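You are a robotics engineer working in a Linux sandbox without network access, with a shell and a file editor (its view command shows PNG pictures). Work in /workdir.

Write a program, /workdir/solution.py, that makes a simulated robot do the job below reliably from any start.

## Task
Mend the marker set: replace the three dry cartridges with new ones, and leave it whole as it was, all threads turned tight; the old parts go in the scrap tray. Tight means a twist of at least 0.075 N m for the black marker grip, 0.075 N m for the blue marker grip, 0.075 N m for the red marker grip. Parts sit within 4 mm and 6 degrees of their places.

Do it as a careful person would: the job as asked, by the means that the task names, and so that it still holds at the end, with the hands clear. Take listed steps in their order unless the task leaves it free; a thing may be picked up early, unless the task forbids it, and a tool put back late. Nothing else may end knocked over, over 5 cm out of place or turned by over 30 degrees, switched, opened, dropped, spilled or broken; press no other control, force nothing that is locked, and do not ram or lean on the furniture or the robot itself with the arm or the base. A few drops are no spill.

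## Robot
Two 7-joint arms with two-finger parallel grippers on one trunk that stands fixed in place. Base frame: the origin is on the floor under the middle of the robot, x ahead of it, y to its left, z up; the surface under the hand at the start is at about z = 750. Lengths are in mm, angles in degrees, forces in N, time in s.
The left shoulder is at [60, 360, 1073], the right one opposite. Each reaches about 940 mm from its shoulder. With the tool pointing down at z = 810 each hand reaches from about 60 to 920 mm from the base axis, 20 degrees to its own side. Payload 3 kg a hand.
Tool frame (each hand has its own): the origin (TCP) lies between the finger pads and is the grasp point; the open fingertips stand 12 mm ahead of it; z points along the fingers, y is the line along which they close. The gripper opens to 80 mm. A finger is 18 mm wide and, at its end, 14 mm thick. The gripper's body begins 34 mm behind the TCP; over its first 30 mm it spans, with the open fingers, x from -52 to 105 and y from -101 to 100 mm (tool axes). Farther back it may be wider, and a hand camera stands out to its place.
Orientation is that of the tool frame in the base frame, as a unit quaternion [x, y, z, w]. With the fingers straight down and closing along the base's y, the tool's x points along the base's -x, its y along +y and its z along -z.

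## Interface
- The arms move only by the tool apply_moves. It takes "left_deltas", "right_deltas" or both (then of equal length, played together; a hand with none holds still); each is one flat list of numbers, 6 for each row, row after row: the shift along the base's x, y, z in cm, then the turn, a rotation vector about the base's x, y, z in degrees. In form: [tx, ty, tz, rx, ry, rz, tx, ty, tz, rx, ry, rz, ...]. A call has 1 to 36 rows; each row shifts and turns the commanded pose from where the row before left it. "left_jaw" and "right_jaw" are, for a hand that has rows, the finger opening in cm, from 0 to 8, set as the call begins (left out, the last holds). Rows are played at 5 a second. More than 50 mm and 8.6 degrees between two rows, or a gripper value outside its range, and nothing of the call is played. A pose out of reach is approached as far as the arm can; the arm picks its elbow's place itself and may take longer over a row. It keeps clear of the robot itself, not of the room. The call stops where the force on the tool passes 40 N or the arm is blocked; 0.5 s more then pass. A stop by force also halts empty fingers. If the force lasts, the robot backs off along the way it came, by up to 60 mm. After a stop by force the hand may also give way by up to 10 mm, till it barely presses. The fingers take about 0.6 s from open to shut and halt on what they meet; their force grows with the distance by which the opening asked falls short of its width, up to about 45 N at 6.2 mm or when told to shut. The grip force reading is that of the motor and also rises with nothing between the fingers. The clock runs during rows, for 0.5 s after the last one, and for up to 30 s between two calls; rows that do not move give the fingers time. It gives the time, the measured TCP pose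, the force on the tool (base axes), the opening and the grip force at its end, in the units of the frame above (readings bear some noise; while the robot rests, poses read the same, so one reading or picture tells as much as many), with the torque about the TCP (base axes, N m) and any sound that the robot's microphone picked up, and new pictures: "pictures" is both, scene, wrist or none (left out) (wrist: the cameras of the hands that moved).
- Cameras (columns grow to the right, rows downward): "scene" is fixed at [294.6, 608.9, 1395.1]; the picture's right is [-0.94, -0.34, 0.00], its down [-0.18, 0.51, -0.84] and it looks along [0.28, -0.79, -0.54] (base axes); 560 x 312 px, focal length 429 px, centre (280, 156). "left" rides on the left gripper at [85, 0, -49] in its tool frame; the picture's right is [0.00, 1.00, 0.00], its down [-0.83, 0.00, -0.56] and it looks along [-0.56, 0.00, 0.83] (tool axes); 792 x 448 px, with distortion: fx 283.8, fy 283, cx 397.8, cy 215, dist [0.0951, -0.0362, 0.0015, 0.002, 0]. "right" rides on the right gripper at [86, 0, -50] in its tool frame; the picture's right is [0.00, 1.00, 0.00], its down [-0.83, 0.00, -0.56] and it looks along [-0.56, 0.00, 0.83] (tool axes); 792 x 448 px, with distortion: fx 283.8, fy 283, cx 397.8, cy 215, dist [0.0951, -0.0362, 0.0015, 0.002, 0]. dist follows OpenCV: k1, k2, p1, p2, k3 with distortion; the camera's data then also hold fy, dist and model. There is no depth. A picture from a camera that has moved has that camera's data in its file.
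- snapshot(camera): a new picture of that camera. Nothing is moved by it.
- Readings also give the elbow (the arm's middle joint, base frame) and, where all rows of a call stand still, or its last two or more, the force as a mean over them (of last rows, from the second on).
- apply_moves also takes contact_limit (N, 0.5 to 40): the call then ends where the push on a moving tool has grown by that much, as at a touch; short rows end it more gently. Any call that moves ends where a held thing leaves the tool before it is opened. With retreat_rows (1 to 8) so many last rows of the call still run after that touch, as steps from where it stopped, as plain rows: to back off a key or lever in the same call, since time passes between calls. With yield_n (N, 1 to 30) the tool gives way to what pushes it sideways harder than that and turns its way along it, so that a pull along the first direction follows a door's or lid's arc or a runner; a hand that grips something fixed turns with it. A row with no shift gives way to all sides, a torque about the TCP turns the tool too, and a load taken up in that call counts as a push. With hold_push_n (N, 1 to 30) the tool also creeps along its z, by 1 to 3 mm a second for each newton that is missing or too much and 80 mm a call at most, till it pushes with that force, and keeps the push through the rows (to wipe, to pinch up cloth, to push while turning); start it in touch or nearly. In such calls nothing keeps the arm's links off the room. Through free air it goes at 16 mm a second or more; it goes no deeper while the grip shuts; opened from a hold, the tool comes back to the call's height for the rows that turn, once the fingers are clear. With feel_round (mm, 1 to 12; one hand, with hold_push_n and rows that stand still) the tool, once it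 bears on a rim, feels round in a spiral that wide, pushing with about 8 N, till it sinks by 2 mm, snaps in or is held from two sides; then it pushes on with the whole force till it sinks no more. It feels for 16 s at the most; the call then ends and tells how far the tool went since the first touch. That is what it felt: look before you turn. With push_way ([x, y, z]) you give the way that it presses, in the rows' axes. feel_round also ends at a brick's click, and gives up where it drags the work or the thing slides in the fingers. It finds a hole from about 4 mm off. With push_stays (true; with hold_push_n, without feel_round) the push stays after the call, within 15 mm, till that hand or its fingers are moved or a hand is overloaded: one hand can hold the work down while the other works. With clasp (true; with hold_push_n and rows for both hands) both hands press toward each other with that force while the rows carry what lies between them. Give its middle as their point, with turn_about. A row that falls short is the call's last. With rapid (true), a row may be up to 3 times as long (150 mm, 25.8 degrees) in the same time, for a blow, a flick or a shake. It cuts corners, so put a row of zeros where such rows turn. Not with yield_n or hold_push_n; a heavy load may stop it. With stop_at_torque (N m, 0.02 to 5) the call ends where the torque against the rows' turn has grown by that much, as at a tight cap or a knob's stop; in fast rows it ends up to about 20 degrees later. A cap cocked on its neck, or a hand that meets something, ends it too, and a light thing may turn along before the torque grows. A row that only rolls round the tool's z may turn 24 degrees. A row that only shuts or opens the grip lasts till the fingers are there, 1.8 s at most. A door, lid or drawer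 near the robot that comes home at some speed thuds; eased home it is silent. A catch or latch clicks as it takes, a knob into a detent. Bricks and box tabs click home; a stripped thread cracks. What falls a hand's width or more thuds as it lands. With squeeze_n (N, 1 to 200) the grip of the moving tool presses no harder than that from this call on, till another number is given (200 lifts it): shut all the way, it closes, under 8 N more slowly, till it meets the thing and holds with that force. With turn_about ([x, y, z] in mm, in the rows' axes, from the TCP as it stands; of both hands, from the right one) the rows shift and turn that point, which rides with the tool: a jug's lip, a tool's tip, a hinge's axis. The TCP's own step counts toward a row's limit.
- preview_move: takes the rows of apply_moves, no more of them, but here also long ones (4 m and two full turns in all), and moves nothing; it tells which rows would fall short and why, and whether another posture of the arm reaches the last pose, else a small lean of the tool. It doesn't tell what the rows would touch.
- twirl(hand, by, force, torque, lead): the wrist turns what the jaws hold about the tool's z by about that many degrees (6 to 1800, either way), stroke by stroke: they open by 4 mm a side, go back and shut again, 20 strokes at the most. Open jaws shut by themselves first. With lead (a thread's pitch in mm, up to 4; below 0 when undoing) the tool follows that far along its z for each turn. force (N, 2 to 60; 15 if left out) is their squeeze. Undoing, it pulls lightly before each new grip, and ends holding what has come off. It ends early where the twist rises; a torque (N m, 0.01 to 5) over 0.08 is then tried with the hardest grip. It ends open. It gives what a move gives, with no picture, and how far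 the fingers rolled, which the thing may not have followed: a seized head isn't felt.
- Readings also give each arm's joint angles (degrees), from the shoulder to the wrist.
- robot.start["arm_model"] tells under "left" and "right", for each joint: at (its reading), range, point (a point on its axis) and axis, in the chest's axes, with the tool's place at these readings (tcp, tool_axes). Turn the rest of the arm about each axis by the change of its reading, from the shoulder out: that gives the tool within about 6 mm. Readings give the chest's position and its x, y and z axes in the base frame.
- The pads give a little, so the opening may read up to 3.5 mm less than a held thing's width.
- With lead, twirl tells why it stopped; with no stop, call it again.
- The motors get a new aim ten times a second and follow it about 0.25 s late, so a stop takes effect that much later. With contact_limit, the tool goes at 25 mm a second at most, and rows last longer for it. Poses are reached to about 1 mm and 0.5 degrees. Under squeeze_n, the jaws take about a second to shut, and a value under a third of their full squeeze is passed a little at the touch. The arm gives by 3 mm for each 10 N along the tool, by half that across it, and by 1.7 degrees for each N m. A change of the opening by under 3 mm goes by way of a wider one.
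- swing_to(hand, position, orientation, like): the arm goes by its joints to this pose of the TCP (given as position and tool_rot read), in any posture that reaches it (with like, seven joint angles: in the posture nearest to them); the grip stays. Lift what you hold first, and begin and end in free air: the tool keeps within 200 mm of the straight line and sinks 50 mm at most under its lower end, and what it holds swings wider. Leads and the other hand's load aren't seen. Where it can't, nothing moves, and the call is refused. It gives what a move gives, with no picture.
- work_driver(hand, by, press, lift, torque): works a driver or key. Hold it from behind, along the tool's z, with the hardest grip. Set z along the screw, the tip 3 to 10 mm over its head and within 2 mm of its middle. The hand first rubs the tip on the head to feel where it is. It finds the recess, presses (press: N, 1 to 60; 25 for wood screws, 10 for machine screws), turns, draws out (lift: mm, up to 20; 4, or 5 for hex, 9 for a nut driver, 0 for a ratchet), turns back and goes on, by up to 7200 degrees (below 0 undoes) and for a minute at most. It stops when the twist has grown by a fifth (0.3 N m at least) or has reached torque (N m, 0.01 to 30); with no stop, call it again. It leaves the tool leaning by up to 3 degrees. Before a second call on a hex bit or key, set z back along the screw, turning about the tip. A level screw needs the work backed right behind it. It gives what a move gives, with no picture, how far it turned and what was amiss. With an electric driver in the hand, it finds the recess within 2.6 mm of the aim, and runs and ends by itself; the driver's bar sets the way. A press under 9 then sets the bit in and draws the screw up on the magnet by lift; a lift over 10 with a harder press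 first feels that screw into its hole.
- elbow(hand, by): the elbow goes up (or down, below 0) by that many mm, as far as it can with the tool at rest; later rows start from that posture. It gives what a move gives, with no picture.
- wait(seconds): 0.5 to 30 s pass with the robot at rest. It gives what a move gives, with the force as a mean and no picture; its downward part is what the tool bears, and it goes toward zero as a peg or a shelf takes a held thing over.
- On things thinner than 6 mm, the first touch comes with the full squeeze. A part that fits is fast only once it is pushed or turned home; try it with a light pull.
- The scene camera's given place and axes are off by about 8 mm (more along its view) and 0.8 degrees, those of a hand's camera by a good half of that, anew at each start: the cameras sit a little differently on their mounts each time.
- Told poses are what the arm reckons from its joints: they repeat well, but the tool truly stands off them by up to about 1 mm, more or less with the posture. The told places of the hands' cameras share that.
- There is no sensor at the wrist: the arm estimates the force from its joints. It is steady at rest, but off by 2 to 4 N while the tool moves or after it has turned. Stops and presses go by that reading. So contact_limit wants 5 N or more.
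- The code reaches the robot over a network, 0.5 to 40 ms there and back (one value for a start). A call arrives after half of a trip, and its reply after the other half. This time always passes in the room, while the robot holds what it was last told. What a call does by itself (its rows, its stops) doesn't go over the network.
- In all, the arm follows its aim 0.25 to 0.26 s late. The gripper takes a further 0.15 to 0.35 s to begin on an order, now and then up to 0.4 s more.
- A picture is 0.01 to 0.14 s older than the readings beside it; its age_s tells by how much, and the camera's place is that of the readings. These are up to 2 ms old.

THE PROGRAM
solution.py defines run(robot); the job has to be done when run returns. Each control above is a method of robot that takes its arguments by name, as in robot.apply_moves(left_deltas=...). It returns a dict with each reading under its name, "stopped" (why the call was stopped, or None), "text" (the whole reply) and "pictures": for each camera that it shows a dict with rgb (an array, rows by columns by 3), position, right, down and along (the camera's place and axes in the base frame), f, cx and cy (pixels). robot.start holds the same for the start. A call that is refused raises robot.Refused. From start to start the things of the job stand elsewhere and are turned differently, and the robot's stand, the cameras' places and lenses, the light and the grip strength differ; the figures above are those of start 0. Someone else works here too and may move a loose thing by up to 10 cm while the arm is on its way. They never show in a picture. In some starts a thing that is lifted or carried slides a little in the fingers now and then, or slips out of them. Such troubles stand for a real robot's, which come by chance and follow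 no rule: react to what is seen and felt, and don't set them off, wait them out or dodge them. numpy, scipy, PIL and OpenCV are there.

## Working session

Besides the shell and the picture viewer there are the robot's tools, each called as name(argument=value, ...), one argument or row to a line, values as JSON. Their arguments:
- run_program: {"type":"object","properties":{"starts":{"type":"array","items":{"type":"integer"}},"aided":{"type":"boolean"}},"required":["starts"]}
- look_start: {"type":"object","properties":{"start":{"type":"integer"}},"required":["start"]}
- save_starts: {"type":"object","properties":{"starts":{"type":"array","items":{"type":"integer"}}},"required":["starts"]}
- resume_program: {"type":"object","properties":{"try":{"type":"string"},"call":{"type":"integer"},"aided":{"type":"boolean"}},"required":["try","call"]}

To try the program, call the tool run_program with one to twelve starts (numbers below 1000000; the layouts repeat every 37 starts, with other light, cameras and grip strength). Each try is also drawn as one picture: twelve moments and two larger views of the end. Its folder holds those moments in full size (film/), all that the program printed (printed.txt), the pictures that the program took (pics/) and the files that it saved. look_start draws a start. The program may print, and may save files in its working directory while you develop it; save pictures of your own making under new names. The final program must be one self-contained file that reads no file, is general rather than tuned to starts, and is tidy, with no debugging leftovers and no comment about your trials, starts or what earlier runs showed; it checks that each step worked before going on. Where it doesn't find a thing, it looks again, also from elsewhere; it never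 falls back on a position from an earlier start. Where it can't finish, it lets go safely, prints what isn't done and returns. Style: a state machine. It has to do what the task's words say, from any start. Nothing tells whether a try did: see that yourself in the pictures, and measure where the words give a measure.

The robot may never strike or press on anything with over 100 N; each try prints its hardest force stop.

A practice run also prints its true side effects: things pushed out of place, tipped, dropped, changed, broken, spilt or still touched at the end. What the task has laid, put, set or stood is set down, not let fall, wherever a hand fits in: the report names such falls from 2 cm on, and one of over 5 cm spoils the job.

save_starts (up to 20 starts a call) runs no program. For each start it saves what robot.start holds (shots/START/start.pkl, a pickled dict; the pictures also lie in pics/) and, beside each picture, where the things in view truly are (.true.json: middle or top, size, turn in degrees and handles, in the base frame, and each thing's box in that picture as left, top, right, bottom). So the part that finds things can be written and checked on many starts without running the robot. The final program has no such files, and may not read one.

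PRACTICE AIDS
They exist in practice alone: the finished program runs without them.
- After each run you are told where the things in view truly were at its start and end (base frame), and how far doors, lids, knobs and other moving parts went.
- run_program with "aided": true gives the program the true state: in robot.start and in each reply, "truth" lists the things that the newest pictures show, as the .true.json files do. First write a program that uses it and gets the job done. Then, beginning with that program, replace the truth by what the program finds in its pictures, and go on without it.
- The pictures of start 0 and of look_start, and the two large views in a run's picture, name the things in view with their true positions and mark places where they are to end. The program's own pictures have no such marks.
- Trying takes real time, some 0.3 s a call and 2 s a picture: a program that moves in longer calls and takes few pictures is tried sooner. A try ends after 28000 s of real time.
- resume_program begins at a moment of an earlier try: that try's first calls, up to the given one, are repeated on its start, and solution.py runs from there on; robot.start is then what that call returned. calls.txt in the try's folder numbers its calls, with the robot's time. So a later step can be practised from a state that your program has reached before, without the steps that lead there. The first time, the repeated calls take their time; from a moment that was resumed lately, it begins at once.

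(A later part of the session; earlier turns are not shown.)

```bash
cd /workdir; cat src/50_bench.py src/55_eyes.py
```

```text
# ---------------------------------------------------------------------------------------------- what is on the table

Spot = namedtuple("Spot", "p yaw")
Hold = namedtuple("Hold", "foot axis")
TableMap = namedtuple("TableMap", "corner room")
MAP_STEP = 3.0
TRAY_SHAPES = [Shape(rectangle(TRAY_HALF, radius=TRAY_CORNER) / 1.02, 0.0, TRAY_RIM, "white", 1.02)]
BLOCK_SHAPES = [Shape(rectangle(BLOCK_HALF), 0.0, BLOCK_TOP, "wood")]


def leaning(axis):
    """Axes, as columns, whose third one is this."""
    return rotation(unit(np.cross(UP, axis)) * np.degrees(np.arccos(np.clip(axis[2], -1, 1))))


def standing(spot):
    return Place(spot.p, turned(spot.yaw))


class Stick:
    """A marker's grip with its cap, or a cartridge: a round thing with a foot and an axis.

    Its place is one of barrel, block, tray, table (anywhere else), hand and lost.
    """

    def __init__(self, kind, marker):
        self.kind, self.marker, colour = kind, marker, marker.colour
        if kind == "grip":
            self.name, self.length, self.radius, self.hold = f"{colour} grip", GRIP_LENGTH, GRIP_RADIUS, GRIP_HOLD
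            self.shapes = [Shape(disc(GRIP_RADIUS), 0.4, GRIP_GREY - 2.5, "grey"),
                           Shape(disc(CAP_RADIUS), GRIP_GREY, GRIP_LENGTH, colour, CAP_TAPER)]
        else:
            self.name, self.length, self.radius, self.hold = f"{kind} {colour} cartridge", INK_LENGTH, INK_RADIUS, INK_HOLD
            body, plug = (colour, "white") if kind == "new" else ("white", colour)
            self.shapes = [Shape(disc(INK_BODY), 0.0, INK_LENGTH - INK_PLUG, body),
                           Shape(disc(INK_RADIUS), INK_LENGTH - INK_PLUG, INK_LENGTH, plug, PLUG_TAPER)]
        self.place = "lost" if kind == "new" else "barrel"
        self.foot, self.axis, self.given_up = None, UP, False

    @property
    def upright(self):
        return self.axis[2] > 0.95

    @property
    def covered(self):
        return self.kind != "grip" and self.place == self.marker.grip.place == "barrel"

    @property
    def middle(self):
        return self.foot + self.axis * self.length / 2

    @property
    def seat_height(self):
        """How high over the table its foot is when it is on or in its marker."""
        return SHOULDER + self.marker.loose * THREAD_PITCH * THREAD_TURN / 360 if self.kind == "grip" else BORE_FLOOR

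    def body(self):
        return Body(self.shapes, Place(self.foot, leaning(self.axis)))

    def block(self, trim=0.0):
        if self.upright:
            return column(self.foot, self.radius, self.foot[2] + self.length - trim)
        return Block(self.middle, bearing(self.axis), (self.length / 2 * np.hypot(*self.axis[:2]), 0.0), self.radius,
                     self.middle[2] + self.length / 2 * abs(self.axis[2]) + self.radius)


class Marker:
    def __init__(self, colour):
        self.colour, self.socket, self.loose = colour, 0.0, False
        self.grip, self.dry, self.new = self.sticks = [Stick(kind, self) for kind in ("grip", "dry", "new")]

    def shapes(self):
        """The barrel with all that is in and on it, round the marker's own axis."""
        shapes = [Shape(disc(BARREL_RADIUS, corners=6), INK_FOOT, SHOULDER, self.colour),
                  Shape(disc(NECK_RADIUS), SHOULDER, MOUTH, self.colour)]
        for stick in self.sticks:
            if stick.place == "barrel":
                up = stick.seat_height
                shapes += [shape._replace(low=shape.low + up, high=shape.high + up) for shape in stick.shapes]
        return shapes


class Bench:
    """Where everything was last seen."""

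    def __init__(self):
        self.table = TABLE_GUESS
        self.holder = self.tray = self.ink_block = self.table_map = None
        self.markers = [Marker(colour) for colour in COLOURS]
        self.sticks = [stick for marker in self.markers for stick in marker.sticks]

    def by_holder(self, ahead, left, up=0.0):
        return to_world(standing(self.holder), np.stack(np.broadcast_arrays(ahead, left, up), -1))

    def seat(self, stick):
        """Where the stick's foot is when it is on or in its marker."""
        return self.by_holder(0.0, stick.marker.socket, stick.seat_height)

    def bare_round(self, points):
        """How far the table is bare round each of the points."""
        corner, room = self.table_map
        cells = np.clip(np.round((points - corner)[..., :2] / MAP_STEP).astype(int), 0, len(room) - 1)
        return room[cells[..., 0], cells[..., 1]]

    def height_over_ground(self, points):
        """How high the points are over the holder, the block, the tray's rim or else the table."""
        solids = [self.holder_block()] + [Block(*spot, half, 0.0, self.table + top) for spot, half, top in (
            (self.ink_block, BLOCK_HALF, BLOCK_TOP), (self.tray, TRAY_HALF, TRAY_RIM)) if spot]
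        below = at_height(points, self.table)
        return points[..., 2] - np.max([np.where(gap_to(below, solid) < 0, solid.top, self.table) for solid in solids], 0)

    def settle_sticks(self):
        for stick in self.sticks:
            if stick.place == "barrel":
                stick.foot, stick.axis = self.seat(stick), UP

    def holder_shapes(self, sockets=None):
        outline = rectangle(HOLDER_HALF, (HOLDER_SHIFT, 0.0))
        shapes = [Shape(outline, 0.0, HOLDER_TOP - 0.1, None), Shape(outline, HOLDER_TOP - 0.1, HOLDER_TOP, "white")]
        for marker, socket in zip(self.markers, sockets or [marker.socket for marker in self.markers]):
            shapes += [shape._replace(outline=shape.outline + (0.0, socket)) for shape in marker.shapes()]
        return shapes

    def bodies(self, skip=None):
        """Everything that may hide something, without the thing to skip."""
        found = [stick.body() for stick in self.sticks if stick is not skip and stick.place in ("block", "table", "tray")]
        if self.holder is not None and self.holder is not skip:
            found.append(Body(self.holder_shapes(), standing(self.holder)))
        if self.ink_block is not None and self.ink_block is not skip:
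            found.append(Body(BLOCK_SHAPES, standing(self.ink_block)))
        return found

    def holder_block(self):
        return Block(self.by_holder(HOLDER_SHIFT, 0.0), self.holder.yaw, HOLDER_HALF, 0.0, self.table + HOLDER_TOP)

    def blocks(self, skip=(), trim=0.0):
        """Everything that a hand must keep clear of.  Upright grips count as lower by trim."""
        found = [self.holder_block()]
        for marker in self.markers:
            socket = self.by_holder(0.0, marker.socket)
            found += [column(socket, BARREL_RADIUS, self.table + SHOULDER), column(socket, NECK_RADIUS, self.table + MOUTH)]
        found += [stick.block(trim * (stick.kind == "grip")) for stick in self.sticks
                  if stick not in skip and stick.place not in ("hand", "lost")]
        if self.ink_block is not None:
            found.append(Block(*self.ink_block, BLOCK_HALF, 0.0, self.table + BLOCK_TOP))
        if self.tray is not None:
            axes, (a, b), wall = turned(self.tray.yaw), TRAY_HALF, TRAY_WALL / 2
            for sign in (1, -1):
                for offset, half in (((sign * (a - wall), 0, 0), (wall, b)), ((0, sign * (b - wall), 0), (a, wall))):
                    found.append(Block(self.tray.p + axes @ offset, self.tray.yaw, half, 0.0, self.table + TRAY_RIM))
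        return found


# ------------------------------------------------------------------------------------------------- finding the things

WORK_AREA, WORK_REACH, MOVE_REACH = np.array([620.0, 0.0, TABLE_GUESS]), 420.0, 300.0
WIDE = (16.0, 6.0, 3.0)
ALL_ORDERS = tuple(permutations((-SOCKET_PITCH, 0.0, SOCKET_PITCH)))
NO_MATCH = Match(None, None, 0.0, 0.0)


def round_contrasts(shapes, lowest=0.0):
    """What a stack of round shapes looks like: each one against what is beside it, and against the next one."""
    contrasts, bands = [], []
    for shape in shapes:
        colour, low = shape.colour.replace("grey", "white"), max(shape.low, lowest)
        heights = np.linspace(low, shape.high, 3 + int((shape.high - low) / 25))[1:-1]
        beside = 1.5 * (np.abs(shape.outline).max() + 2.0) * heading(np.arange(0, 360, 90))
        contrasts += [(colour, z * UP, z * UP + side) for z in heights for side in beside]
        bands.append((colour, heights * UP[:, None]))
    for (lower, below), (upper, above) in zip(bands, bands[1:]):
        contrasts += [(lower, below[:, -1], above[:, 0]), (upper, above[:, 0], below[:, -1])] * 3
    return contrasts


def flat_contrasts(half, height, colour):
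    """What the top of a box looks like: just inside its sides against just outside."""
    contrasts = []
    for out, along in (((1, 0), (0, 1)), ((-1, 0), (0, 1)), ((0, 1), (1, 0)), ((0, -1), (1, 0))):
        for share in (-0.7, -0.25, 0.25, 0.7):
            point = np.append(half * (out + share * np.array(along)), height)
            contrasts.append((colour, point - 7.0 * np.append(out, 0), point + 9.0 * np.append(out, 0)))
    return contrasts


def best_match(matches):
    return max(matches, key=lambda match: match.support, default=NO_MATCH)


def is_good(match, support=0.42, count=25.0):
    return match.support > support and match.count > count


def median_of(layers):
    """The median over the first axis, without NaNs; NaN where there is no value."""
    return np.ma.median(np.ma.masked_invalid(layers), axis=0).filled(np.nan)


class Eyes:
    """Keeps the bench up to date from pictures.  To see is to look at the known place, to search is to look round."""

    def __init__(self, bench):
        self.bench, self.table_heights = bench, []

    def spot(self, match):
        return Spot(at_height(match.place.p, self.bench.table), bearing(match.place.axes[:, 0]))

    def fit_flat(self, views, shapes, spot, others=(), slack=1.0, reaches=(12.0, 3.0)):
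        def arrange(change):
            return Place(spot.p + change[:3], turned(spot.yaw + change[3])), [view.camera for view in views]

        return fit(views, shapes, arrange, (4.0, 4.0, slack, 2.0), others, reaches)

    def fit_stick(self, views, stick, place):
        """An upright stick may shift; one that lies may also turn, and one that leans on something may do so more or less."""
        lying, others = place.axes[2, 2] < 0.95, self.bench.bodies(skip=stick)
        spread = (4.0, 4.0, 4.0, 5.0, 6.0) if lying and abs(place.axes[2, 2]) > 0.1 else (4.0, 4.0, 0.7, 5.0, 1.0)
        middle, level = to_world(place, stick.length / 2 * UP), unit(np.cross(UP, place.axes[:, 2]))

        def arrange(change):
            axes = rotation(change[3] * UP + change[4] * level) @ place.axes if lying else place.axes
            return Place(middle + change[:3] - stick.length / 2 * axes[:, 2], axes), [view.camera for view in views]

        return fit(views, stick.shapes, arrange, spread[:5 if lying else 3], others)

    # ---- the holder with the markers, and the table

    def holder_in(self, view, orders):
        """The best match of the holder, with the markers' sockets, that agrees with a red and a blue marker."""
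        bench, found, matches = self.bench, [], []
        area = (bench.holder.p, MOVE_REACH) if bench.holder else (WORK_AREA, WORK_REACH)
        for marker in bench.markers[:2]:
            barrel, _, *above = marker.shapes()
            shapes = [barrel] + above[:2] * (marker.grip.place == "barrel")
            found.append(scan([view], round_contrasts(shapes, HOLDER_TOP), *area, [np.eye(3)]))
        for (_, red), (_, blue) in product(*found):
            yaw = wrap(bearing(blue.p - red.p) - 90.0, 180.0)
            left = heading(yaw + 90.0)
            for sockets in orders:
                if abs((blue.p - red.p) @ left - (sockets[1] - sockets[0])) < 10.0:
                    spot = Spot((red.p + blue.p - (sockets[0] + sockets[1]) * left) / 2, yaw)
                    matches.append((self.fit_flat([view], bench.holder_shapes(sockets), spot, slack=10.0, reaches=WIDE), sockets))
        return max((pair for pair in matches if is_good(pair[0], 0.45, 60.0)), key=lambda pair: pair[0].support, default=None)

    def search_holder(self, views, orders=ALL_ORDERS):
        """Gives the views that agree on the order of the markers, each with the holder's place as it shows there."""
        found = [(view, *pair) for view in views if (pair := self.holder_in(view, orders))]
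        if not found:
            return []
        order = max(orders, key=lambda o: sum(match.support for _, match, sockets in found if sockets == o))
        found = [(view, match) for view, match, sockets in found if sockets == order]
        for marker, socket in zip(self.bench.markers, order):
            marker.socket = socket
        self.set_holder(best_match(match for _, match in found))
        return found

    def set_holder(self, match):
        self.bench.holder = self.spot(match)
        self.bench.settle_sticks()

    def calibrate(self, arm, views):
        """Learns how the hand's camera sits, and the table's height, from views of the holder from several sides."""
        bench, found = self.bench, self.search_holder(views)
        if len(found) < 2:
            return False
        yaw, spread = bench.holder.yaw, np.array([8.0, 8.0, 3.0, 4.0, 4.0, 9.0])
        terms = np.vstack([np.hstack([np.eye(3), -view.told.axes]) for view, _ in found])
        gaps = np.concatenate([match.place.p - bench.holder.p for _, match in found])
        rough = np.linalg.solve(terms.T @ terms + np.diag(spread ** -2), terms.T @ gaps)

        def error(change):
            return np.append(rough[3:] + change[3:6], change[6:9])

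        def arrange(change):
            return Place(bench.holder.p + rough[:3] + change[:3], turned(yaw + change[9])), [v.mounted(error(change)) for v in views]

        match = fit(views, bench.holder_shapes(), arrange, (*spread, 0.6, 0.6, 0.6, 3.0), reaches=WIDE)
        if not is_good(match, 0.65):
            return False
        self.table_heights.append(match.place.p[2])
        arm.camera_error, bench.table = error(match.change), np.mean(self.table_heights)
        self.set_holder(match)
        return True

    def see_holder(self, views):
        bench = self.bench
        match = self.fit_flat(views, bench.holder_shapes(), bench.holder, bench.bodies(skip=bench.holder))
        if is_good(match, 0.45, 100.0):
            self.set_holder(match)
        return is_good(match, 0.45, 100.0)

    def map_table(self, views):
        """Marks as bare where the table looks, in most views, as it does round the holder."""
        bench, line = self.bench, np.arange(-MOVE_REACH, MOVE_REACH, MAP_STEP)
        points = bench.holder.p + np.stack([*np.meshgrid(line, line, indexing="ij"), np.zeros((len(line),) * 2)], -1)
        ring = np.abs(gap_to(points, bench.holder_block()) - 20.0) < 10.0
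        layers, bodies = [], bench.bodies()
        for view in views:
            colours = np.log(view.colours(points) + 5.0)
            colours[ring] = np.where(hidden(bodies, view.camera.p, points[ring])[:, None], np.nan, colours[ring])
            layers.append(colours - median_of(colours[ring]))
        look = cv2.blur(np.nan_to_num(median_of(layers), nan=9.0), (3, 3))
        bare = ((np.abs(look[..., 0] - look[..., 2]) < 0.1) & (np.abs(look.mean(-1)) < 0.6)).astype(np.uint8)
        bare = cv2.medianBlur(bare, 5)
        _, patches = cv2.connectedComponents(bare)
        table = patches == np.argmax(np.bincount(patches[ring], bare[ring]))
        room = cv2.distanceTransform(np.pad(table[1:-1, 1:-1], 1).astype(np.uint8), cv2.DIST_L2, 5)
        bench.table_map = TableMap(points[0, 0], MAP_STEP * room)

    def shows_cartridge(self, view, marker):
        """Whether the white body of a dry cartridge shows over the barrel's mouth."""
        foot = at_height(view.tool.p, self.bench.table)
        front = unit(at_height(view.camera.p - foot, 0.0))

        def whiteness(radius, heights):
            points = [foot + radius * front + side * np.cross(UP, front) + z * UP for z in heights for side in (-2, 0, 2)]
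            return np.median(likeness(view.colours(np.array(points)), "white"))

        return whiteness(INK_BODY, MOUTH + np.array([3, 4, 5])) - whiteness(BARREL_RADIUS, (50, 56, 62)) > 1.0

    # ---- the tray and the block of new cartridges

    def search_flat(self, views, shapes, contrasts, others):
        turns = [turned(yaw) for yaw in np.arange(-90.0, 90.0, 10.0)]
        guesses = scan(views, contrasts, self.bench.by_holder(60.0, 0.0), MOVE_REACH, turns, most=6)
        matches = [Match(place, None, 0.0, 0.0) for _, place in guesses]
        for _ in range(3):
            matches = [self.fit_flat(views, shapes, self.spot(match), others, reaches=WIDE) for match in matches]
        return best_match(matches)

    def carry_along(self, place, old, new):
        """Moves the sticks in this place as their tray or block has moved."""
        turn = turned(wrap(new.yaw - old.yaw, 180.0))
        for stick in self.bench.sticks:
            if stick.place == place:
                stick.foot, stick.axis = new.p + turn @ (stick.foot - old.p), turn @ stick.axis

    def see_tray(self, views, search=False):
        bench = self.bench
        match = self.fit_flat(views, TRAY_SHAPES, bench.tray, bench.bodies()) if bench.tray else NO_MATCH
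        if search and not is_good(match, 0.62):
            match = self.search_flat(views, TRAY_SHAPES, flat_contrasts(TRAY_HALF, TRAY_RIM, "white"), bench.bodies())
        if is_good(match, 0.62):
            self.carry_along("tray", bench.tray or self.spot(match), self.spot(match))
            bench.tray = self.spot(match)
        return is_good(match, 0.62)

    def see_block(self, views, search=False):
        bench = self.bench
        others = bench.bodies(skip=bench.ink_block)
        match = self.fit_flat(views, BLOCK_SHAPES, bench.ink_block, others) if bench.ink_block else NO_MATCH
        if search and not is_good(match, 0.5):
            match = best_match([match, self.search_flat(views, BLOCK_SHAPES, flat_contrasts(BLOCK_HALF, BLOCK_TOP, "wood"), others)])
        if is_good(match, 0.35):
            self.carry_along("block", bench.ink_block or self.spot(match), self.spot(match))
            bench.ink_block = self.spot(match)
        return is_good(match, 0.35)

    # ---- grips and cartridges

    def is_free(self, stick, match):
        """Whether no other stick is known to be where the match puts this one."""
        own = to_world(match.place, np.linspace(0.15, 0.85, 8)[:, None] * stick.length * UP)
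        for other in self.bench.sticks:
            if other is not stick and other.place not in ("hand", "lost") and (other.kind == "grip") == (stick.kind == "grip"):
                along = np.clip((own - other.foot) @ other.axis, 0.0, other.length)
                if np.median(np.linalg.norm(own - other.foot - along[:, None] * other.axis, axis=1)) < 1.3 * stick.radius:
                    return False
        return True

    def best_guess(self, views, stick, guesses):
        """Colours and outline both count."""
        fits = [(score, self.fit_stick(views, stick, place)) for score, place in guesses]
        fits = [(score + match.support, match) for score, match in fits if self.is_free(stick, match)]
        return max(fits, key=lambda pair: pair[0], default=(0.0, NO_MATCH))[1]

    def search_upright(self, views, stick, middle, reach, allowed=None, lowest=0.0):
        contrasts = round_contrasts(stick.shapes, lowest)
        return self.best_guess(views, stick, scan(views, contrasts, middle, reach, [np.eye(3)], allowed))

    def search_lying(self, views, stick, middle, reach, allowed, slope=0.0):
        """The stick's lower end rests at the middle's height; its top is the upper end if the slope is positive."""
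        half, (run, rise, _) = stick.length / 2 * UP, heading(slope)
        contrasts = [(colour, a - half, b - half) for colour, a, b in round_contrasts(stick.shapes)]
        turns = [leaning(run * way + rise * UP) for way in heading(np.arange(0.0, 360.0, 8.0))]
        guesses = scan(views, contrasts, middle + stick.radius * UP + abs(rise) * half, reach, turns, allowed, most=30)
        return self.best_guess(views, stick, [(score, place._replace(p=to_world(place, -half))) for score, place in guesses])

    def search_in_block(self, views, stick):
        return self.search_upright(views, stick, self.bench.ink_block.p + INK_FOOT * UP, 65.0, lowest=BLOCK_TOP - INK_FOOT)

    def search_in_tray(self, views, stick):
        tray = self.bench.tray
        inside = Block(*tray, TRAY_HALF, 0.0, np.inf)

        def allowed(points, axes):
            return np.max([gap_to(points + way * stick.length / 2 * axes[:, 2], inside) for way in (1, -1)], 0) < -TRAY_WALL - 1.5

        return self.search_lying(views, stick, tray.p + TRAY_FLOOR * UP, 55.0, allowed)

    def note(self, stick, match, place):
        if is_good(match):
            stick.foot, stick.axis, stick.place = match.place.p, match.place.axes[:, 2], place
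        return is_good(match)

    def see_scrap(self, views):
        """Finds all cartridges in the tray anew, since one rolls against another; gives those that show."""
        laid = [stick for stick in self.bench.sticks if stick.place == "tray"]
        for stick in laid:
            stick.place = "lost"
        shown = [stick for stick in laid if self.note(stick, self.search_in_tray(views, stick), "tray")]
        for stick in laid:
            stick.place = "tray"
        return shown

    def see_stick(self, views, stick):
        """Refreshes the place of the stick, and of what it stands in; False if it is not there."""
        if stick.place == "barrel" and self.see_holder(views) and stick.kind == "dry":
            return True
        if stick.place == "block" and not self.see_block(views):
            return False
        if stick.place == "tray":
            return self.see_tray(views) and stick in self.see_scrap(views)
        return self.note(stick, self.fit_stick(views, stick, stick.body().place), stick.place)

    def search_stick(self, views, stick):
        """Looks for a loose stick wherever it may have got to.  An unlikely place has to fit better."""
        bench, middle = self.bench, self.bench.by_holder(40.0, 0.0)

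        def stands(points, _):
            return np.abs(bench.height_over_ground(points)) < 2.0

        def rests(points, axes):
            along = np.linspace(-0.45, 0.45, 6) * stick.length
            gaps = np.array([bench.height_over_ground(points + by * axes[:, 2]) for by in along]) - stick.radius
            return (gaps.min(0) > -6.0) & (gaps[:3].min(0) < 7.0) & (gaps[3:].min(0) < 7.0)

        found = [(self.best_guess(views, stick, [(0.0, Place(bench.seat(stick), np.eye(3)))]), "barrel", 0.0)]
        if bench.tray:
            found.append((self.search_in_tray(views, stick), "tray", 0.0))
        for height in (0.0, HOLDER_TOP, BLOCK_TOP):
            found.append((self.search_upright(views, stick, middle + height * UP, MOVE_REACH, stands), "table", 0.0))
        for height, slope, doubt in ((0.0, 0.0, 0.0), (HOLDER_TOP - 1.0, 0.0, 0.05), (0.0, 22.0, 0.2), (0.0, -22.0, 0.2)):
            found.append((self.search_lying(views, stick, middle + height * UP, MOVE_REACH, rests, slope), "table", doubt))
        match, place, doubt = max(found, key=lambda item: item[0].support - item[2])
        return match.support - doubt > 0.5 and self.note(stick, match, place)

    def search_all(self, views):
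        """Finds anew whatever is not where it was; gives the names of the things that do not show."""
        bench, order = self.bench, tuple(marker.socket for marker in self.bench.markers)
        holder_shows = self.see_holder(views) or self.search_holder(views, [order]) and self.see_holder(views)
        tray_shows, block_shows = self.see_tray(views, search=True), self.see_block(views, search=True)
        missing = [name for name, shows in (("holder", holder_shows), ("scrap tray", tray_shows)) if not shows]
        for stick in bench.sticks:
            should_show = {"barrel": holder_shows and not stick.covered, "tray": tray_shows, "hand": False}.get(stick.place, True)
            if stick.place == "lost" or should_show and not self.see_stick(views, stick):
                stick.place = "lost"
                in_block = stick.kind == "new" and block_shows and self.note(stick, self.search_in_block(views, stick), "block")
                if not (in_block or stick.given_up or self.search_stick(views, stick)):
                    missing.append(stick.name)
        return missing

    # ---- what a hand holds

    def fit_held(self, view, stick, hold):
        """The stick can shift along the pads and turn between them.  Blur may make it look thicker or thinner."""
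        def arrange(change):
            turn, swell = view.tool.axes @ rotation((change[4], change[3], 0.0)), 1.0 + change[5] / stick.radius
            return Place(view.tool.p + turn @ (hold.foot + change[:3]), leaning(turn @ hold.axis) * (swell, swell, 1.0)), [view.camera]

        turn_spread = 1.0 if stick.kind == "grip" else 3.0
        return fit([view], stick.shapes, arrange, (1.2, 0.5, 3.0, turn_spread, 0.7, 0.25), reaches=(8.0, 3.0))

    def see_held(self, view, stick, hold):
        """How the stick sits in the fingers, unless it shows end-on.  An unexpected hold has to fit clearly better."""
        if unit(view.arm.eye) @ hold.axis > 0.9:
            return hold
        best = first = self.fit_held(view, stick, hold)
        if first.support < 0.8:
            for slide, turn in product(np.arange(-16, 21, 4), (0, -5, 5, -10, 10, -17, 17)):
                axes = rotation((0.0, turn, 0.0))
                match = self.fit_held(view, stick, Hold(axes @ (hold.foot - slide * hold.axis), axes @ hold.axis))
                shown = min(1.0, match.count / (0.8 * first.count + 1.0))
                best = best_match([best, match._replace(support=match.support * shown - 0.08 - 0.005 * (abs(slide) + abs(turn) / 2))])
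        if not is_good(best, 0.3):
            return hold
        return Hold(to_local(view.tool, best.place.p), best.place.axes[:, 2] @ view.tool.axes)
```

```bash
cd /workdir; cat src/60_choice.py
```

```text
# ------------------------------------------------------------------------------------------- choosing poses and routes

YAWS = np.arange(-100.0, 241.0, 10.0)
GRIP_OPENING, INK_OPENING, LET_GO_OPENING = 33.0, 27.0, 20.0
HALF_STROKE, SHOW_HEIGHT = 130.0, 128.0
# The angles between fingers and stick at which it may be taken, each with a cost.
UPRIGHT_ANGLES = {"grip": {0: 0.0},
                  "dry": {-70: 0.0, -62: 0.0, -54: 0.5, -46: 1.0, 25: 1.0, 32: 0.5, 40: 0.0, 48: 0.0},
                  "new": {angle: (angle / 25) ** 2 for angle in range(0, 46, 5)}}
LYING_ANGLES = {"grip": {-68: 1.0, 48: 1.0, 55: 0.0, 62: 0.0, -90: 20.0, 90: 20.0},
                "dry": {-70: 1.0, 55: 2.0, 70: 1.0, -90: 0.0, 90: 0.0},
                "new": {-68: 8.0, 46: 0.0, 52: 1.0, 60: 4.0, -90: 20.0, 90: 20.0}}
Choice = namedtuple("Choice", "cost arm pose hold", defaults=[None])


def held_at(angle, along, beyond=0.0):
    """The hold of a stick that is upright when the hand's tilt equals the angle.

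    The TCP is level with the point at along from its foot; its axis passes beyond the TCP, toward the fingertips.
    """
    c, s, _ = heading(angle)
    axis = -np.array([s, 0.0, c])
    return Hold(beyond * np.sign(s) * np.array([-c, 0.0, s]) - along * axis, axis)


def angle_of(hold):
    return np.degrees(np.arctan2(-hold.axis[0], -hold.axis[2]))


def is_crosswise(hold):
    return abs(angle_of(hold)) > 80.0


def along_of(hold):
    return -hold.foot @ hold.axis


def swung(hold, by):
    """The hold with the stick turned about the tool's z."""
    return Hold(*(turned(by) @ v for v in hold))


def is_end_on(stick, hold):
    """Whether this is a grip with its cap just under the palm, which then passes as closely over the other caps."""
    return stick.kind == "grip" and abs(angle_of(hold)) < 30.0


def lying_holds(stick):
    """The ways to take the stick when it lies, each with a cost.

    The fingertips stay above what it rests on.  From straight above it may be taken anywhere, and askew: the closing
    fingers then swing it into line.
    """
    holds = []
    for angle, cost in LYING_ANGLES[stick.kind].items():
        beyond = np.abs(heading(angle)[:2]) @ (FINGER_HALF, FINGERTIP) + 1.0 - stick.radius
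        alongs = (LYING_GRIP_HOLD, 14.0) if stick.kind == "grip" else (INK_HOLD - 3.0, 60.0, 35.0, 12.0)
        ways = product(alongs, (0, -20, 20, -40, 40)) if abs(angle) == 90 else [(alongs[0], 0)]
        holds += [(swung(held_at(angle, along, beyond), skew), cost + (alongs[0] - along) / 12 + (skew / 8) ** 2) for along, skew in ways]
    return holds


def holds_for(stick):
    if stick.upright:
        return [(held_at(angle, stick.hold), cost) for angle, cost in UPRIGHT_ANGLES[stick.kind].items()]
    return lying_holds(stick)


def pose_for(hold, foot, yaw, lean=0.0):
    """The pose that brings the held stick's foot there, its top leaning away from the camera's side by lean."""
    tilt = angle_of(hold) - lean + np.zeros_like(yaw)
    return Pose(foot - tool_axes(yaw, tilt) @ hold.foot, yaw, tilt)


def pose_on(stick, hold, yaw):
    """The pose, near this yaw, in which the hand has this hold of the stick where it is."""
    if stick.upright:
        return pose_for(hold, stick.foot, yaw)
    yaw = yaw + wrap(bearing(stick.axis) + bearing(hold.axis) - yaw, 180.0)
    return pose_for(hold, stick.foot, yaw, np.degrees(np.arctan2(heading(yaw) @ stick.axis, stick.axis[2])))


def opening_for(stick, hold):
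    return (GRIP_OPENING if stick.kind == "grip" else INK_OPENING) + 24.0 * abs(hold.axis[1])


def closed(hold):
    """The hold once the fingers have swung the stick into line."""
    return swung(hold, -wrap(bearing(hold.axis), 180.0))


def stick_skin(stick, hold):
    across = np.cross(hold.axis, (0.0, 1.0, 0.0))
    ring = [stick.radius * (c * across + s * np.array([0.0, 1.0, 0.0])) for c, s, _ in heading(np.arange(0, 360, 45))]
    return np.array([hold.foot + along * hold.axis + r for along in np.linspace(0, stick.length, 9) for r in ring])


def best_of(choices):
    return min(choices, key=lambda choice: choice.cost)


class Planner:
    """Picks the hand and the pose for each step: within easy reach and clear of everything else."""

    def __init__(self, bench, arms):
        self.bench, self.arms, self.refused = bench, arms, []

    def costs(self, arm, poses, opening, blocks, lift, extra=0.0, tips=True):
        """The cost of each of these poses for a hand that comes down on it from lift above.

        Without tips, the fingertips may come right down to what is under them.
        """
        cost = np.maximum(arm.strain(poses), arm.strain(raised(poses, lift))) + extra
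        for choice in self.refused:
            alike = (np.abs(poses.yaw - choice.pose.yaw) < 12.0) & (np.abs(poses.tilt - choice.pose.tilt) < 5.0)
            cost += HOPELESS * (choice.arm is arm) * alike * (np.linalg.norm(poses.p - choice.pose.p, axis=-1) < 30.0)
        near, skin = np.flatnonzero(cost < HOPELESS), hand_skin(opening)
        if len(near):
            gap = arm.clearance(Pose(*(v[near] for v in poses)), skin[tips | (skin[:, 2] < 1.0)], blocks, self.bench.table)
            cost[near] += excess(12, gap, 4) + excess(4, gap, 0.25)
        return cost

    def cheapest(self, arm, poses, *terms, **named_terms):
        cost = self.costs(arm, poses, *terms, **named_terms)
        best = np.argmin(cost)
        return Choice(cost[best], arm, Pose(*(v[best] for v in poses)))

    def seating(self, arm, stick, hold):
        """The best pose that puts the held stick into or onto its marker."""
        grip = stick.kind == "grip"
        poses = pose_for(hold, self.bench.seat(stick), arm.side * YAWS)
        blocks = self.bench.blocks(skip=stick.marker.sticks if grip else [stick], trim=8.0 * is_end_on(stick, hold))
        return self.cheapest(arm, poses, GRIP_OPENING if grip else LET_GO_OPENING, blocks, 50.0 if grip else 100.0)

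    def screwing(self, grip, way):
        """The start of a stroke that has the middle of the wrist's range half way: way 1 undoes, -1 tightens."""
        p, choices = grip.foot + GRIP_HOLD * UP, []
        for arm in self.arms:
            middle = Pose(p, bearing(p - arm.shoulder) + 45.0 * arm.side, 0.0)
            cost = float(arm.strain(raised(middle, 60.0))) + np.linalg.norm(p - arm.shoulder) / 1000
            cost += HOPELESS * any(choice.arm is arm for choice in self.refused)
            choices.append(Choice(cost, arm, middle._replace(yaw=middle.yaw - way * HALF_STROKE), held_at(0.0, GRIP_HOLD)))
        return best_of(choices)

    def showing(self, arm, pose, hold):
        """A pose like this one, above everything, from which the held stick's foot shows against the holder's top."""
        bench, axes = self.bench, tool_axes(*pose[1:])
        to_eye = axes @ (arm.eye - hold.foot - 8.0 * hold.axis)
        patch = np.array([(x, y, 0.0) for x in (-12, 0, 12) for y in (-12, 0, 12)])
        bodies, options = bench.bodies(), []
        for spot in bench.by_holder(*grid(np.arange(-20, 13, 8), np.arange(-77, 78, 7)), HOLDER_TOP):
            eye = spot + to_eye * (1 + (SHOW_HEIGHT - HOLDER_TOP) / to_eye[2])
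            option = pose._replace(p=eye - axes @ arm.eye)
            flaws = hidden(bodies, eye, spot + patch).sum() + np.sum(gap_to(spot + patch - UP, bench.holder_block()) > 0)
            options.append((flaws + np.linalg.norm((option.p - pose.p)[:2]) / 100 + arm.strain(option) / 5, option))
        return min(options, key=lambda option: option[0])[1]

    def parking(self, arm, grip, hold):
        """The best place to stand the grip: on bare table, if possible just before its marker."""
        bench = self.bench
        ahead, left = grid(np.arange(-100, 121, 4), np.arange(-240, 241, 8))
        feet = bench.by_holder(ahead, left)
        extra = np.hypot((ahead + 60) / 8, (left - 1.4 * grip.marker.socket) / 30) + excess(24, bench.bare_round(feet), 2)
        for block in bench.blocks(skip=[grip]):
            extra += excess(55 if block.radius == GRIP_RADIUS else 26, gap_to(feet, block), 3)
        spot, yaw = grid(np.argsort(extra)[:150], np.arange(-30, 31, 15) + bench.holder.yaw)
        return self.cheapest(arm, pose_for(hold, feet[spot.astype(int)], yaw), GRIP_OPENING,
                             bench.blocks(skip=[grip], trim=8.0), 120.0, extra[spot.astype(int)])

    def laying(self, arm, stick, hold):
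        """The best pose that lays the held stick on bare table, as flat as can be, where it can be taken lengthwise."""
        bench, blocks, way = self.bench, self.bench.blocks(skip=[stick]), np.copysign(1.0, angle_of(hold))
        ahead, left, top = grid(np.arange(-40, 201, 30), np.arange(-270, 271, 30), np.arange(90, 271, 45))
        line = bench.by_holder(ahead, left, stick.radius) + np.linspace(-0.5, 0.5, 5)[:, None, None] * stick.length * heading(top)
        room = np.min([bench.bare_round(line)] + [gap_to(at_height(line, bench.table), block) for block in blocks], (0, 1))
        retake = min(lying_holds(stick), key=lambda option: option[1] + HOPELESS * is_crosswise(option[0]))[0]
        extra = np.min([self.costs(other, pose_for(retake, line[0], top + 180.0 * (other.side - 1), 90.0), GRIP_OPENING, blocks,
                                   100.0, excess(40, room, 3), tips=False) for other in self.arms], 0)
        spot, slope, whole_turns = grid(np.argsort(extra)[:30], (0, 15, 30, 45), (-360, 0, 360))
        spot = spot.astype(int)
        poses = pose_for(hold, line[0, spot], top[spot] + 90.0 * (way - 1) + whole_turns, way * (90.0 - slope))
        return self.cheapest(arm, poses, opening_for(stick, hold), blocks, 120.0, extra[spot] + (slope / 10) ** 2, tips=False)

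    def scrapping(self, arm, stick, hold):
        """The best pose that lays the held cartridge in the tray, its foot on the floor and its top a little above."""
        tray, way = self.bench.tray, np.sign(angle_of(hold))
        turn, slope, lane = grid(np.arange(-360, 361, 15), (14, 18, 22, 30, 45), np.arange(-27, 28, 9))
        yaw = wrap(tray.yaw, 180.0) + turn
        along, across = np.abs(heading(turn)[:, :2]).T
        room = np.array(TRAY_HALF) - TRAY_WALL - 5.0
        fits = ((INK_LENGTH / 2 * along + INK_RADIUS * across < room[0])
                & (np.abs(lane) + INK_LENGTH / 2 * across + INK_RADIUS * along < room[1]))
        yaw, slope, lane, across = yaw[fits], slope[fits], lane[fits], across[fits]
        middle = at_height(tray.p, self.bench.table + TRAY_FLOOR + INK_RADIUS) + lane[:, None] * heading(tray.yaw + 90.0)
        half = way * heading(yaw) * INK_LENGTH / 2
        extra = ((slope - 14) / 5) ** 2 + ((27 - np.abs(lane)) / 27) ** 2 + (across / 0.5) ** 2
        for other in self.bench.sticks:
            if other.place == "tray":
                gaps = [gap_to(middle + share * half, other.block()) for share in np.linspace(-1, 1, 7)]
                extra += excess(14, np.maximum(np.min(gaps, axis=0), 0), 2.5)
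        poses = pose_for(hold, middle - half + 3.5 * UP, yaw, way * (90.0 - slope))
        return self.cheapest(arm, poses, LET_GO_OPENING, self.bench.blocks(skip=[stick]), 110.0, extra)

    def fetching(self, stick):
        """The best grasp, counting what it then costs to set the stick down."""
        grasps, best = [], Choice(np.inf, None, None)
        for arm, (hold, extra) in product(self.arms, holds_for(stick)):
            poses = pose_on(stick, hold, arm.side * YAWS[::1 if stick.upright else 8])
            blocks = self.bench.blocks(skip=[stick], trim=8.0 * is_end_on(stick, hold))
            grasps.append(self.cheapest(arm, poses, opening_for(stick, hold), blocks, 100.0, extra, stick.upright)._replace(hold=hold))
        for grasp in sorted(grasps, key=lambda choice: choice.cost):
            if grasp.cost < min(best.cost, HOPELESS):
                onward = self.scrapping if stick.kind == "dry" else self.laying if is_crosswise(grasp.hold) else self.seating
                best = best_of([best, grasp._replace(cost=grasp.cost + onward(grasp.arm, stick, closed(grasp.hold)).cost)])
        return best

    def routes(self, arm, goal, skin):
        """Ways to the goal, best first: up, across above everything, and down."""
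        here, blocks, found = arm.aim, self.bench.blocks() if self.bench.holder else [], []
        inward = unit(at_height(arm.shoulder - (here.p + goal.p) / 2, 0.0))
        for pull, straighten in ((0, False), (70, False), (0, True), (70, True), (150, True)):
            for height in self.bench.table + np.arange(130.0, 400.0, 15.0):
                first, last = (end._replace(p=at_height(end.p, max(end.p[2], height))) for end in (here, goal))
                via = [first._replace(tilt=0.0), last._replace(tilt=0.0)] if straighten else [between(first, last, 0.5)]
                via = [pose._replace(p=pose.p + pull * inward) for pose in via]
                crossing = stacked([first] + steps_along(first, via + [last], 20.0))
                if arm.clearance(crossing, skin, blocks, self.bench.table + INK_FOOT + INK_LENGTH).min() > 12.0:
                    path = [first, *via, last, goal]
                    poses = steps_along(here, path)
                    found.append((arm.strain(stacked(poses)).max() + 0.15 * len(poses), path))
                    break
        return [path for _, path in sorted(found, key=lambda route: route[0])]
```

```bash
cd /workdir; cat src/70_job.py
```

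```text
# ------------------------------------------------------------------------------------------------------------- the job

LIGHT_SQUEEZE, TWIRL_SQUEEZE, SQUEEZE, FIRM_SQUEEZE = 7.0, 20.0, 22.0, 40.0
TWIST_ASKED, BARREL_PLAY, BY_THE_CAP = 1.7 * TWIST_NEEDED, 3.5, GRIP_HOLD + 6.0
# Poses to look from, for the right hand: ahead of, left of and above the holder, then yaw and tilt.
CLOSE_VIEWS = ((-75, -30, 185, 0, 30), (-25, -75, 190, -25, 0), (-30, -20, 190, 85, 0), (-55, -45, 190, 185, 0))
WIDE_VIEWS = ((-40, 70, 250, -15, 0), (-40, -90, 250, -15, 0), (20, -70, 230, 70, 0))
OTHER_VIEWS = ((-10, 120, 220, -50, 0), (-70, 0, 280, 0, 10), (0, -180, 230, 30, 0), (0, -20, 230, 130, 0))
MOST_TRIES = 6


class State(Enum):
    SURVEY, CHOOSE, UNSCREW, PARK, FETCH, SCRAP, LAY, INSERT, FIT, TIGHTEN, INSPECT, RECOVER, GIVE_UP, END = range(14)


class Job:
    """The state machine: each state is a method that gives the next state, or raises Stuck."""

    def __init__(self, robot):
        self.robot = robot
        self.arms = [Arm(robot, name) for name in SIDE]
        self.bench = Bench()
        self.eyes = Eyes(self.bench)
        self.plan = Planner(self.bench, self.arms)
        self.arm, self.surveyed = self.arms[0], False
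        self.stick = self.hold = None

    def run(self):
        state, tries = State.SURVEY, Counter()
        while state is not State.END:
            tries[state, self.stick] += state is not State.CHOOSE
            if tries[state, self.stick] > MOST_TRIES:
                state = State.GIVE_UP
            try:
                state = getattr(self, state.name.lower())()
            except (Stuck, self.robot.Refused) as trouble:
                print(f"{state.name.lower()}: {trouble}")
                state = State.END if state is State.GIVE_UP else State.RECOVER
        self.report()

    # ---- moves that all states share

    def use(self, arm):
        """Makes this the working arm, with the other one out of the way."""
        for other in self.arms:
            if other is not arm and np.linalg.norm(other.pose.p - other.home.p) > 20:
                self.arm = other
                self.travel(other.home)
        self.arm = arm or self.arm

    def check_load(self):
        """Notes where the held stick is now, if it is still held."""
        arm, stick = self.arm, self.stick
        if self.hold is not None:
            if arm.width < stick.radius:
                stick.place, self.hold = "lost", None
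                raise Stuck(f"the {stick.name} has slipped out of the fingers")
            if stick.kind == "grip" and arm.width < 2 * CAP_RADIUS + 0.5 and along_of(self.hold) < BY_THE_CAP:
                self.hold = held_at(angle_of(self.hold), GRIP_LENGTH - 8.0)
                raise Stuck(f"the {stick.name} has slid in the fingers")
            stick.foot, stick.axis = arm.pose.p + arm.axes @ self.hold.foot, arm.axes @ self.hold.axis

    def move(self, *path, **options):
        arrived = self.arm.move(*path, **options)
        self.check_load()
        return arrived

    def feel(self, goal, **options):
        """Goes toward the goal by touch; gives how far short of it the hand ends."""
        arrived = self.arm.feel(goal, **options)
        self.check_load()
        return 0.0 if arrived else np.linalg.norm(self.arm.pose.p - goal.p)

    def try_travel(self, goal, onward=()):
        """Goes to the goal above everything, if the arm can get there and further along the onward path."""
        arm = self.arm
        skin = hand_skin(max(arm.width, GRIP_OPENING))
        if self.hold is not None:
            skin = np.vstack([skin, stick_skin(self.stick, self.hold)])
        elif abs(arm.aim.tilt) < 1.0:
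            arm.raise_elbow()
        for _ in range(3):
            path = next((route for route in self.plan.routes(arm, goal, skin) if arm.can_follow([*route, *onward])), None)
            if path is None:
                break
            arrived = self.move(*path)
            arm.note_drift()
            if arrived and np.linalg.norm(arm.pose.p - goal.p) < 6.0:
                return True
        return False

    def travel(self, goal):
        if not self.try_travel(goal):
            raise Stuck(f"the {self.arm.name} hand finds no way to {np.round(goal.p)}")

    def above(self, pose, by):
        return pose._replace(p=at_height(pose.p, max(pose.p[2] + by, self.bench.table + 135.0)))

    def approach(self, choose, height, purpose, aside=None):
        """Goes above the best pose that an arm can really reach, or aside of that, and gives that choice."""
        self.plan.refused = []
        for _ in range(10):
            choice = choose()
            if choice.cost >= HOPELESS:
                break
            self.use(choice.arm)
            hover = self.above(choice.pose, height)
            if self.try_travel(aside(choice.pose) if aside else hover, [hover, choice.pose]):
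                return choice
            self.plan.refused.append(choice)
        raise Stuck(f"no hand can reach a pose to {purpose} the {self.stick.name}")

    def carry(self, planning, height, purpose, aside=None):
        """Brings the held stick above the pose that the planning picks, and gives that pose."""
        return self.approach(lambda: planning(self.arm, self.stick, self.hold), height, purpose, aside).pose

    def look(self, at_load=False):
        """A view from where the hand is; at_load also measures how its load sits."""
        view = self.arm.look()
        self.check_load()
        if self.hold is not None:
            if at_load:
                self.hold = self.eyes.see_held(view, self.stick, self.hold)
                self.check_load()
            view.load = [self.stick.body()]
        return view

    def look_from(self, stations):
        arm, views = self.arm, []
        for ahead, left, up, yaw, tilt in stations:
            offset = (ahead, arm.side * left, up)
            if self.try_travel(Pose(self.bench.by_holder(*offset) if self.bench.holder else WORK_AREA + offset, arm.side * yaw, tilt)):
                views.append(self.look())
        return views

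    def find(self, turns=()):
        """Sees the stick from here.  With views from further turns of the wrist, the camera's errors cancel."""
        start, views = self.arm.aim, [self.look()]
        for turn in turns:
            self.move(start._replace(yaw=start.yaw + turn))
            views.append(self.look())
        if turns:
            self.move(start)
        if not self.eyes.see_stick(views, self.stick):
            raise Stuck(f"the {self.stick.name} is not where it should be")

    def find_holder(self, view):
        """True if the holder is in its place, False if it has shifted a little."""
        before = self.bench.holder
        if not self.eyes.see_holder([view]):
            raise Stuck("the holder is not where it was")
        return np.linalg.norm(self.bench.holder.p - before.p) < 6.0

    def take(self, choose, squeeze, turns=()):
        """Grips the stick, after a look from just above it; plans anew if it has been moved."""
        stick = self.stick
        near = 50.0 if stick.kind == "grip" else 28.0
        for _ in range(3):
            if stick.place == "lost":
                break
            _, arm, planned, hold = self.approach(choose, max(near + 8.0, 45.0), "grip")
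            hover, opening = arm.aim, opening_for(stick, hold)
            if abs(opening - arm.width) > 3.0:
                arm.open(opening)
            self.find(turns)
            grasp = pose_on(stick, hold, planned.yaw)
            if np.linalg.norm(grasp.p - planned.p) > 6.0 or abs(grasp.yaw - planned.yaw) > 6.0:
                continue
            self.move(raised(grasp, near))
            if self.feel(grasp, shift=10.0) < 3.0:
                arm.shut(squeeze)
                if abs(arm.width - 2 * stick.radius + 0.8) < 2.8:
                    return closed(hold)
                arm.open(opening)
            self.move(hover)
        raise Stuck(f"the {stick.name} cannot be gripped")

    def let_go(self, opening, place):
        self.stick.place, self.hold = place, None
        self.arm.open(opening)

    def put_down(self, pose, opening, place):
        """Lowers the held stick till it rests, lets go, and sees that it has stayed."""
        beyond = 10.0 if self.stick.upright else 5.0
        self.move(raised(pose, 60.0))
        if self.feel(raised(pose, 16.0), shift=10.0) > 0:
            raise Stuck(f"something is in the way of the {self.stick.name}")
        if self.feel(raised(pose, -beyond), shift=4.0) == 0 and beyond > 5.0:
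            raise Stuck(f"there is no table under the {self.stick.name}")
        self.let_go(opening, place)
        self.move(self.above(pose, 110.0))
        self.find()

    def rise(self):
        arm = self.arm
        if self.hold is not None and self.stick.place != "hand":
            self.hold = None
        if self.hold is None and arm.width < GRIP_OPENING - 3.0:
            arm.open(GRIP_OPENING)
        self.move(raised(arm.aim, max(self.bench.table + 190.0 - arm.aim.p[2], 0.0)), shift=15.0)

    def screw(self, first, way, count):
        """One more full stroke after count of them; the hand follows what is left of the thread."""
        arm, grip = self.arm, self.stick
        thread = THREAD_TURN * (grip.marker.loose == (way < 0))
        start, end = (raised(first, way * THREAD_PITCH * min(n * 2 * HALF_STROKE, thread) / 360) for n in (count, count + 1))
        if count:
            arm.open(GRIP_OPENING)
            arm.move(start)
            arm.shut(SQUEEZE)
        if abs(arm.width - 2 * GRIP_RADIUS) > 4.0 or not arm.move(end._replace(yaw=start.yaw + 2 * way * HALF_STROKE)):
            raise Stuck(f"the {grip.name} cannot be turned")
        return (count + 1) * 2 * HALF_STROKE > thread

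    def due(self):
        """The next step and its stick.

        All grips come off first, so that the hands have room; they go back on last.  A stick that is hemmed in waits.
        """
        steps = ((State.UNSCREW, "grip", lambda m: m.grip.place == "barrel" and m.new.place != "barrel"),
                 (State.FETCH, "dry", lambda m: m.grip.place != "barrel" and m.dry.place != "tray"),
                 (State.FETCH, "new", lambda m: "barrel" not in (m.grip.place, m.dry.place, m.new.place)),
                 (State.TIGHTEN, "grip", lambda m: m.grip.place == "barrel" and m.loose),
                 (State.FETCH, "grip", lambda m: m.grip.place != "barrel" and m.new.place == "barrel"))
        self.plan.refused = []
        for (state, kind, is_due), stick in product(steps, sorted(self.bench.sticks[::-1], key=lambda s: s.upright)):
            if stick.kind == kind and is_due(stick.marker) and not stick.given_up:
                if stick.place not in ("table", "tray") or self.plan.fetching(stick).cost < HOPELESS:
                    return state, stick
        return State.INSPECT, None

    # ---- the states

    def survey(self):
        """Finds the markers, learns how each hand's camera sits, and finds the cartridges and the tray."""
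        views = [View(self.robot.start["pictures"][arm.name], arm) for arm in self.arms]
        if not self.eyes.search_holder(views if self.bench.holder is None else self.look_from(WIDE_VIEWS)):
            if not self.eyes.search_holder(self.look_from(OTHER_VIEWS)):
                raise Stuck("the markers are not to be seen")
        for arm in self.arms:
            self.use(arm)
            close = self.look_from(CLOSE_VIEWS)
            if not self.eyes.calibrate(arm, close):
                raise Stuck("the views of the holder do not agree")
            views += close
        for view in views:
            view.remount()
        missing = self.eyes.search_all(views)
        self.eyes.map_table(views)
        self.surveyed = True
        return State.RECOVER if missing else State.CHOOSE

    def choose(self):
        if self.hold is None:
            state, self.stick = self.due()
            return state
        if self.stick.kind == "dry":
            return State.SCRAP
        if is_crosswise(self.hold):
            return State.LAY
        if self.stick.kind == "new":
            return State.INSERT
        return State.FIT if self.stick.marker.new.place == "barrel" and along_of(self.hold) < BY_THE_CAP else State.PARK

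    def unscrew(self):
        grip = self.stick
        hold = self.take(lambda: self.plan.screwing(grip, 1), FIRM_SQUEEZE, turns=(120.0, 240.0))
        first = self.arm.aim
        for count in range(7):
            if self.screw(first, 1, count):
                self.hold, grip.marker.loose, end = hold, True, self.arm.aim
                self.move(raised(end, 18.0), shift=9.0)
                if self.eyes.shows_cartridge(self.look(), grip.marker):
                    grip.place = "hand"
                    self.move(raised(end, 38.0), shift=10.0)
                    return State.CHOOSE
                self.feel(end)
                self.hold, grip.marker.loose = None, False
        raise Stuck(f"the {grip.name} does not come off")

    def park(self):
        """The grey grip is looked at from further back, where it does not show against the grey holder."""
        pose = self.carry(self.plan.parking, 0.0, "set down", lambda p: self.above(p._replace(p=p.p - 95.0 * heading(p.yaw)), 0.0))
        foot = pose.p + tool_axes(*pose[1:]) @ self.hold.foot
        self.look(at_load=True)
        self.travel(self.above(pose, 0.0))
        if not self.find_holder(self.look()):
            return State.PARK
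        self.put_down(pose_for(self.hold, foot, pose.yaw), GRIP_OPENING, "table")
        return State.CHOOSE

    def fetch(self):
        stick = self.stick
        self.hold = self.take(lambda: self.plan.fetching(stick), SQUEEZE)
        lift, stick.place = MOUTH - BORE_FLOOR + 15.0 if stick.place == "barrel" else 45.0, "hand"
        self.move(raised(self.arm.aim, lift), shift=15.0)
        return State.CHOOSE

    def scrap(self):
        expected = self.bench.tray
        self.carry(self.plan.scrapping, 120.0, "scrap")
        if not self.eyes.see_tray([self.look()]):
            raise Stuck("the tray is not where it was")
        if np.linalg.norm(self.bench.tray.p - expected.p) > 10.0:
            return State.SCRAP
        pose = self.plan.scrapping(self.arm, self.stick, self.hold).pose
        self.travel(self.above(pose, 120.0))
        self.put_down(pose, LET_GO_OPENING, "tray")
        return State.CHOOSE

    def lay(self):
        """Lays a stick that could only be taken crosswise where it can be taken properly."""
        self.put_down(self.carry(self.plan.laying, 120.0, "lay down"), opening_for(self.stick, self.hold), "table")
        return State.CHOOSE

    def insert(self):
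        arm, new, depth = self.arm, self.stick, MOUTH - BORE_FLOOR
        yaw = self.carry(self.plan.seating, depth + 38.0, "put in", lambda pose: self.plan.showing(arm, pose, self.hold)).yaw
        if not self.find_holder(self.look(at_load=True)):
            return State.INSERT
        for ahead in (0.7, 3.5, -2.0):
            pose = pose_for(self.hold, self.bench.seat(new) + ahead * heading(yaw), yaw)
            self.move(at_level(pose, arm.aim), raised(pose, depth + 8.0))
            if self.feel(raised(pose, depth - 12.0), shift=3.0) == 0 and self.feel(raised(pose, 2.0), shift=10.0) < 6.0:
                self.let_go(LET_GO_OPENING, "barrel")
                self.move(self.above(pose, 45.0))
                self.find()
                return State.CHOOSE
            self.move(raised(pose, depth + 10.0))
        self.move(raised(pose, depth + 38.0))
        raise Stuck(f"the {new.name} does not go into its barrel")

    def fit(self):
        arm, grip = self.arm, self.stick
        yaw = self.carry(self.plan.seating, 51.0, "put on").yaw
        if not self.find_holder(self.look(at_load=True)):
            return State.FIT
        for ahead in (0.0, 2.5, -2.5):
            pose = pose_for(self.hold, self.bench.seat(grip) + ahead * heading(yaw), yaw)
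            self.move(raised(pose, 34.0))
            if self.feel(raised(pose, -4.0), shift=4.0) < 5.5:
                self.let_go(GRIP_OPENING, "barrel")
                self.move(raised(pose, 58.0))
                self.bench.settle_sticks()
                return State.CHOOSE
            self.move(raised(arm.aim, 34.0 + pose.p[2] - arm.aim.p[2]))
        raise Stuck(f"the {grip.name} does not go onto its barrel")

    def tighten(self):
        grip = self.stick
        self.take(lambda: self.plan.screwing(grip, -1), SQUEEZE, turns=(-120.0, -240.0))
        arm, first = self.arm, self.arm.aim
        for count in range(3):
            self.screw(first, -1, count)
        arm.open(GRIP_OPENING)
        arm.move(arm.aim._replace(yaw=first.yaw - HALF_STROKE))
        if not any(arm.twirl(TWIRL_SQUEEZE, TWIST_ASKED) for _ in range(4)):
            raise Stuck(f"the {grip.name} does not get tight")
        grip.marker.loose = False
        arm.shut(LIGHT_SQUEEZE)
        arm.move(arm.aim._replace(yaw=arm.aim.yaw + BARREL_PLAY))
        arm.open(GRIP_OPENING)
        self.move(raised(arm.aim, 60.0))
        self.bench.settle_sticks()
        self.find()
        return State.CHOOSE

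    def inspect(self):
        """A last look at everything; what is found out of its place is dealt with again."""
        self.eyes.search_all(self.look_from(WIDE_VIEWS))
        if self.due()[1]:
            return State.CHOOSE
        self.use(None)
        return State.END

    def recover(self):
        """Rises clear, looks round, and finds whatever has been moved or lost."""
        self.rise()
        if not self.surveyed:
            return State.SURVEY
        views = self.look_from(WIDE_VIEWS)
        if self.eyes.search_all(views):
            missing = self.eyes.search_all(views + self.look_from(OTHER_VIEWS))
            if missing and (self.stick is None or self.stick.name in missing):
                raise Stuck(f"not to be seen: {', '.join(missing)}")
        return State.CHOOSE

    def give_up(self):
        """Sets down what the hand holds and leaves that stick alone from now on."""
        stick = self.stick
        if self.hold is not None:
            with suppress(Stuck):
                (self.park if is_end_on(stick, self.hold) else self.lay)()
        if self.hold is not None:
            self.feel(self.arm.aim._replace(p=at_height(self.arm.aim.p, self.bench.table)))
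            self.let_go(GRIP_OPENING, "lost")
        self.rise()
        if stick is None:
            self.use(None)
            return State.END
        stick.given_up = True
        return State.CHOOSE

    def report(self):
        for marker in self.bench.markers:
            undone = [text for text, done in (("its dry cartridge is not in the tray", marker.dry.place == "tray"),
                                              ("it has no new cartridge", marker.new.place == "barrel"),
                                              ("its grip is not on tight", marker.grip.place == "barrel" and not marker.loose))
                      if not done]
            print(f"{marker.colour} marker: {', '.join(undone) or 'mended'}")


def run(robot):
    Job(robot).run()
```

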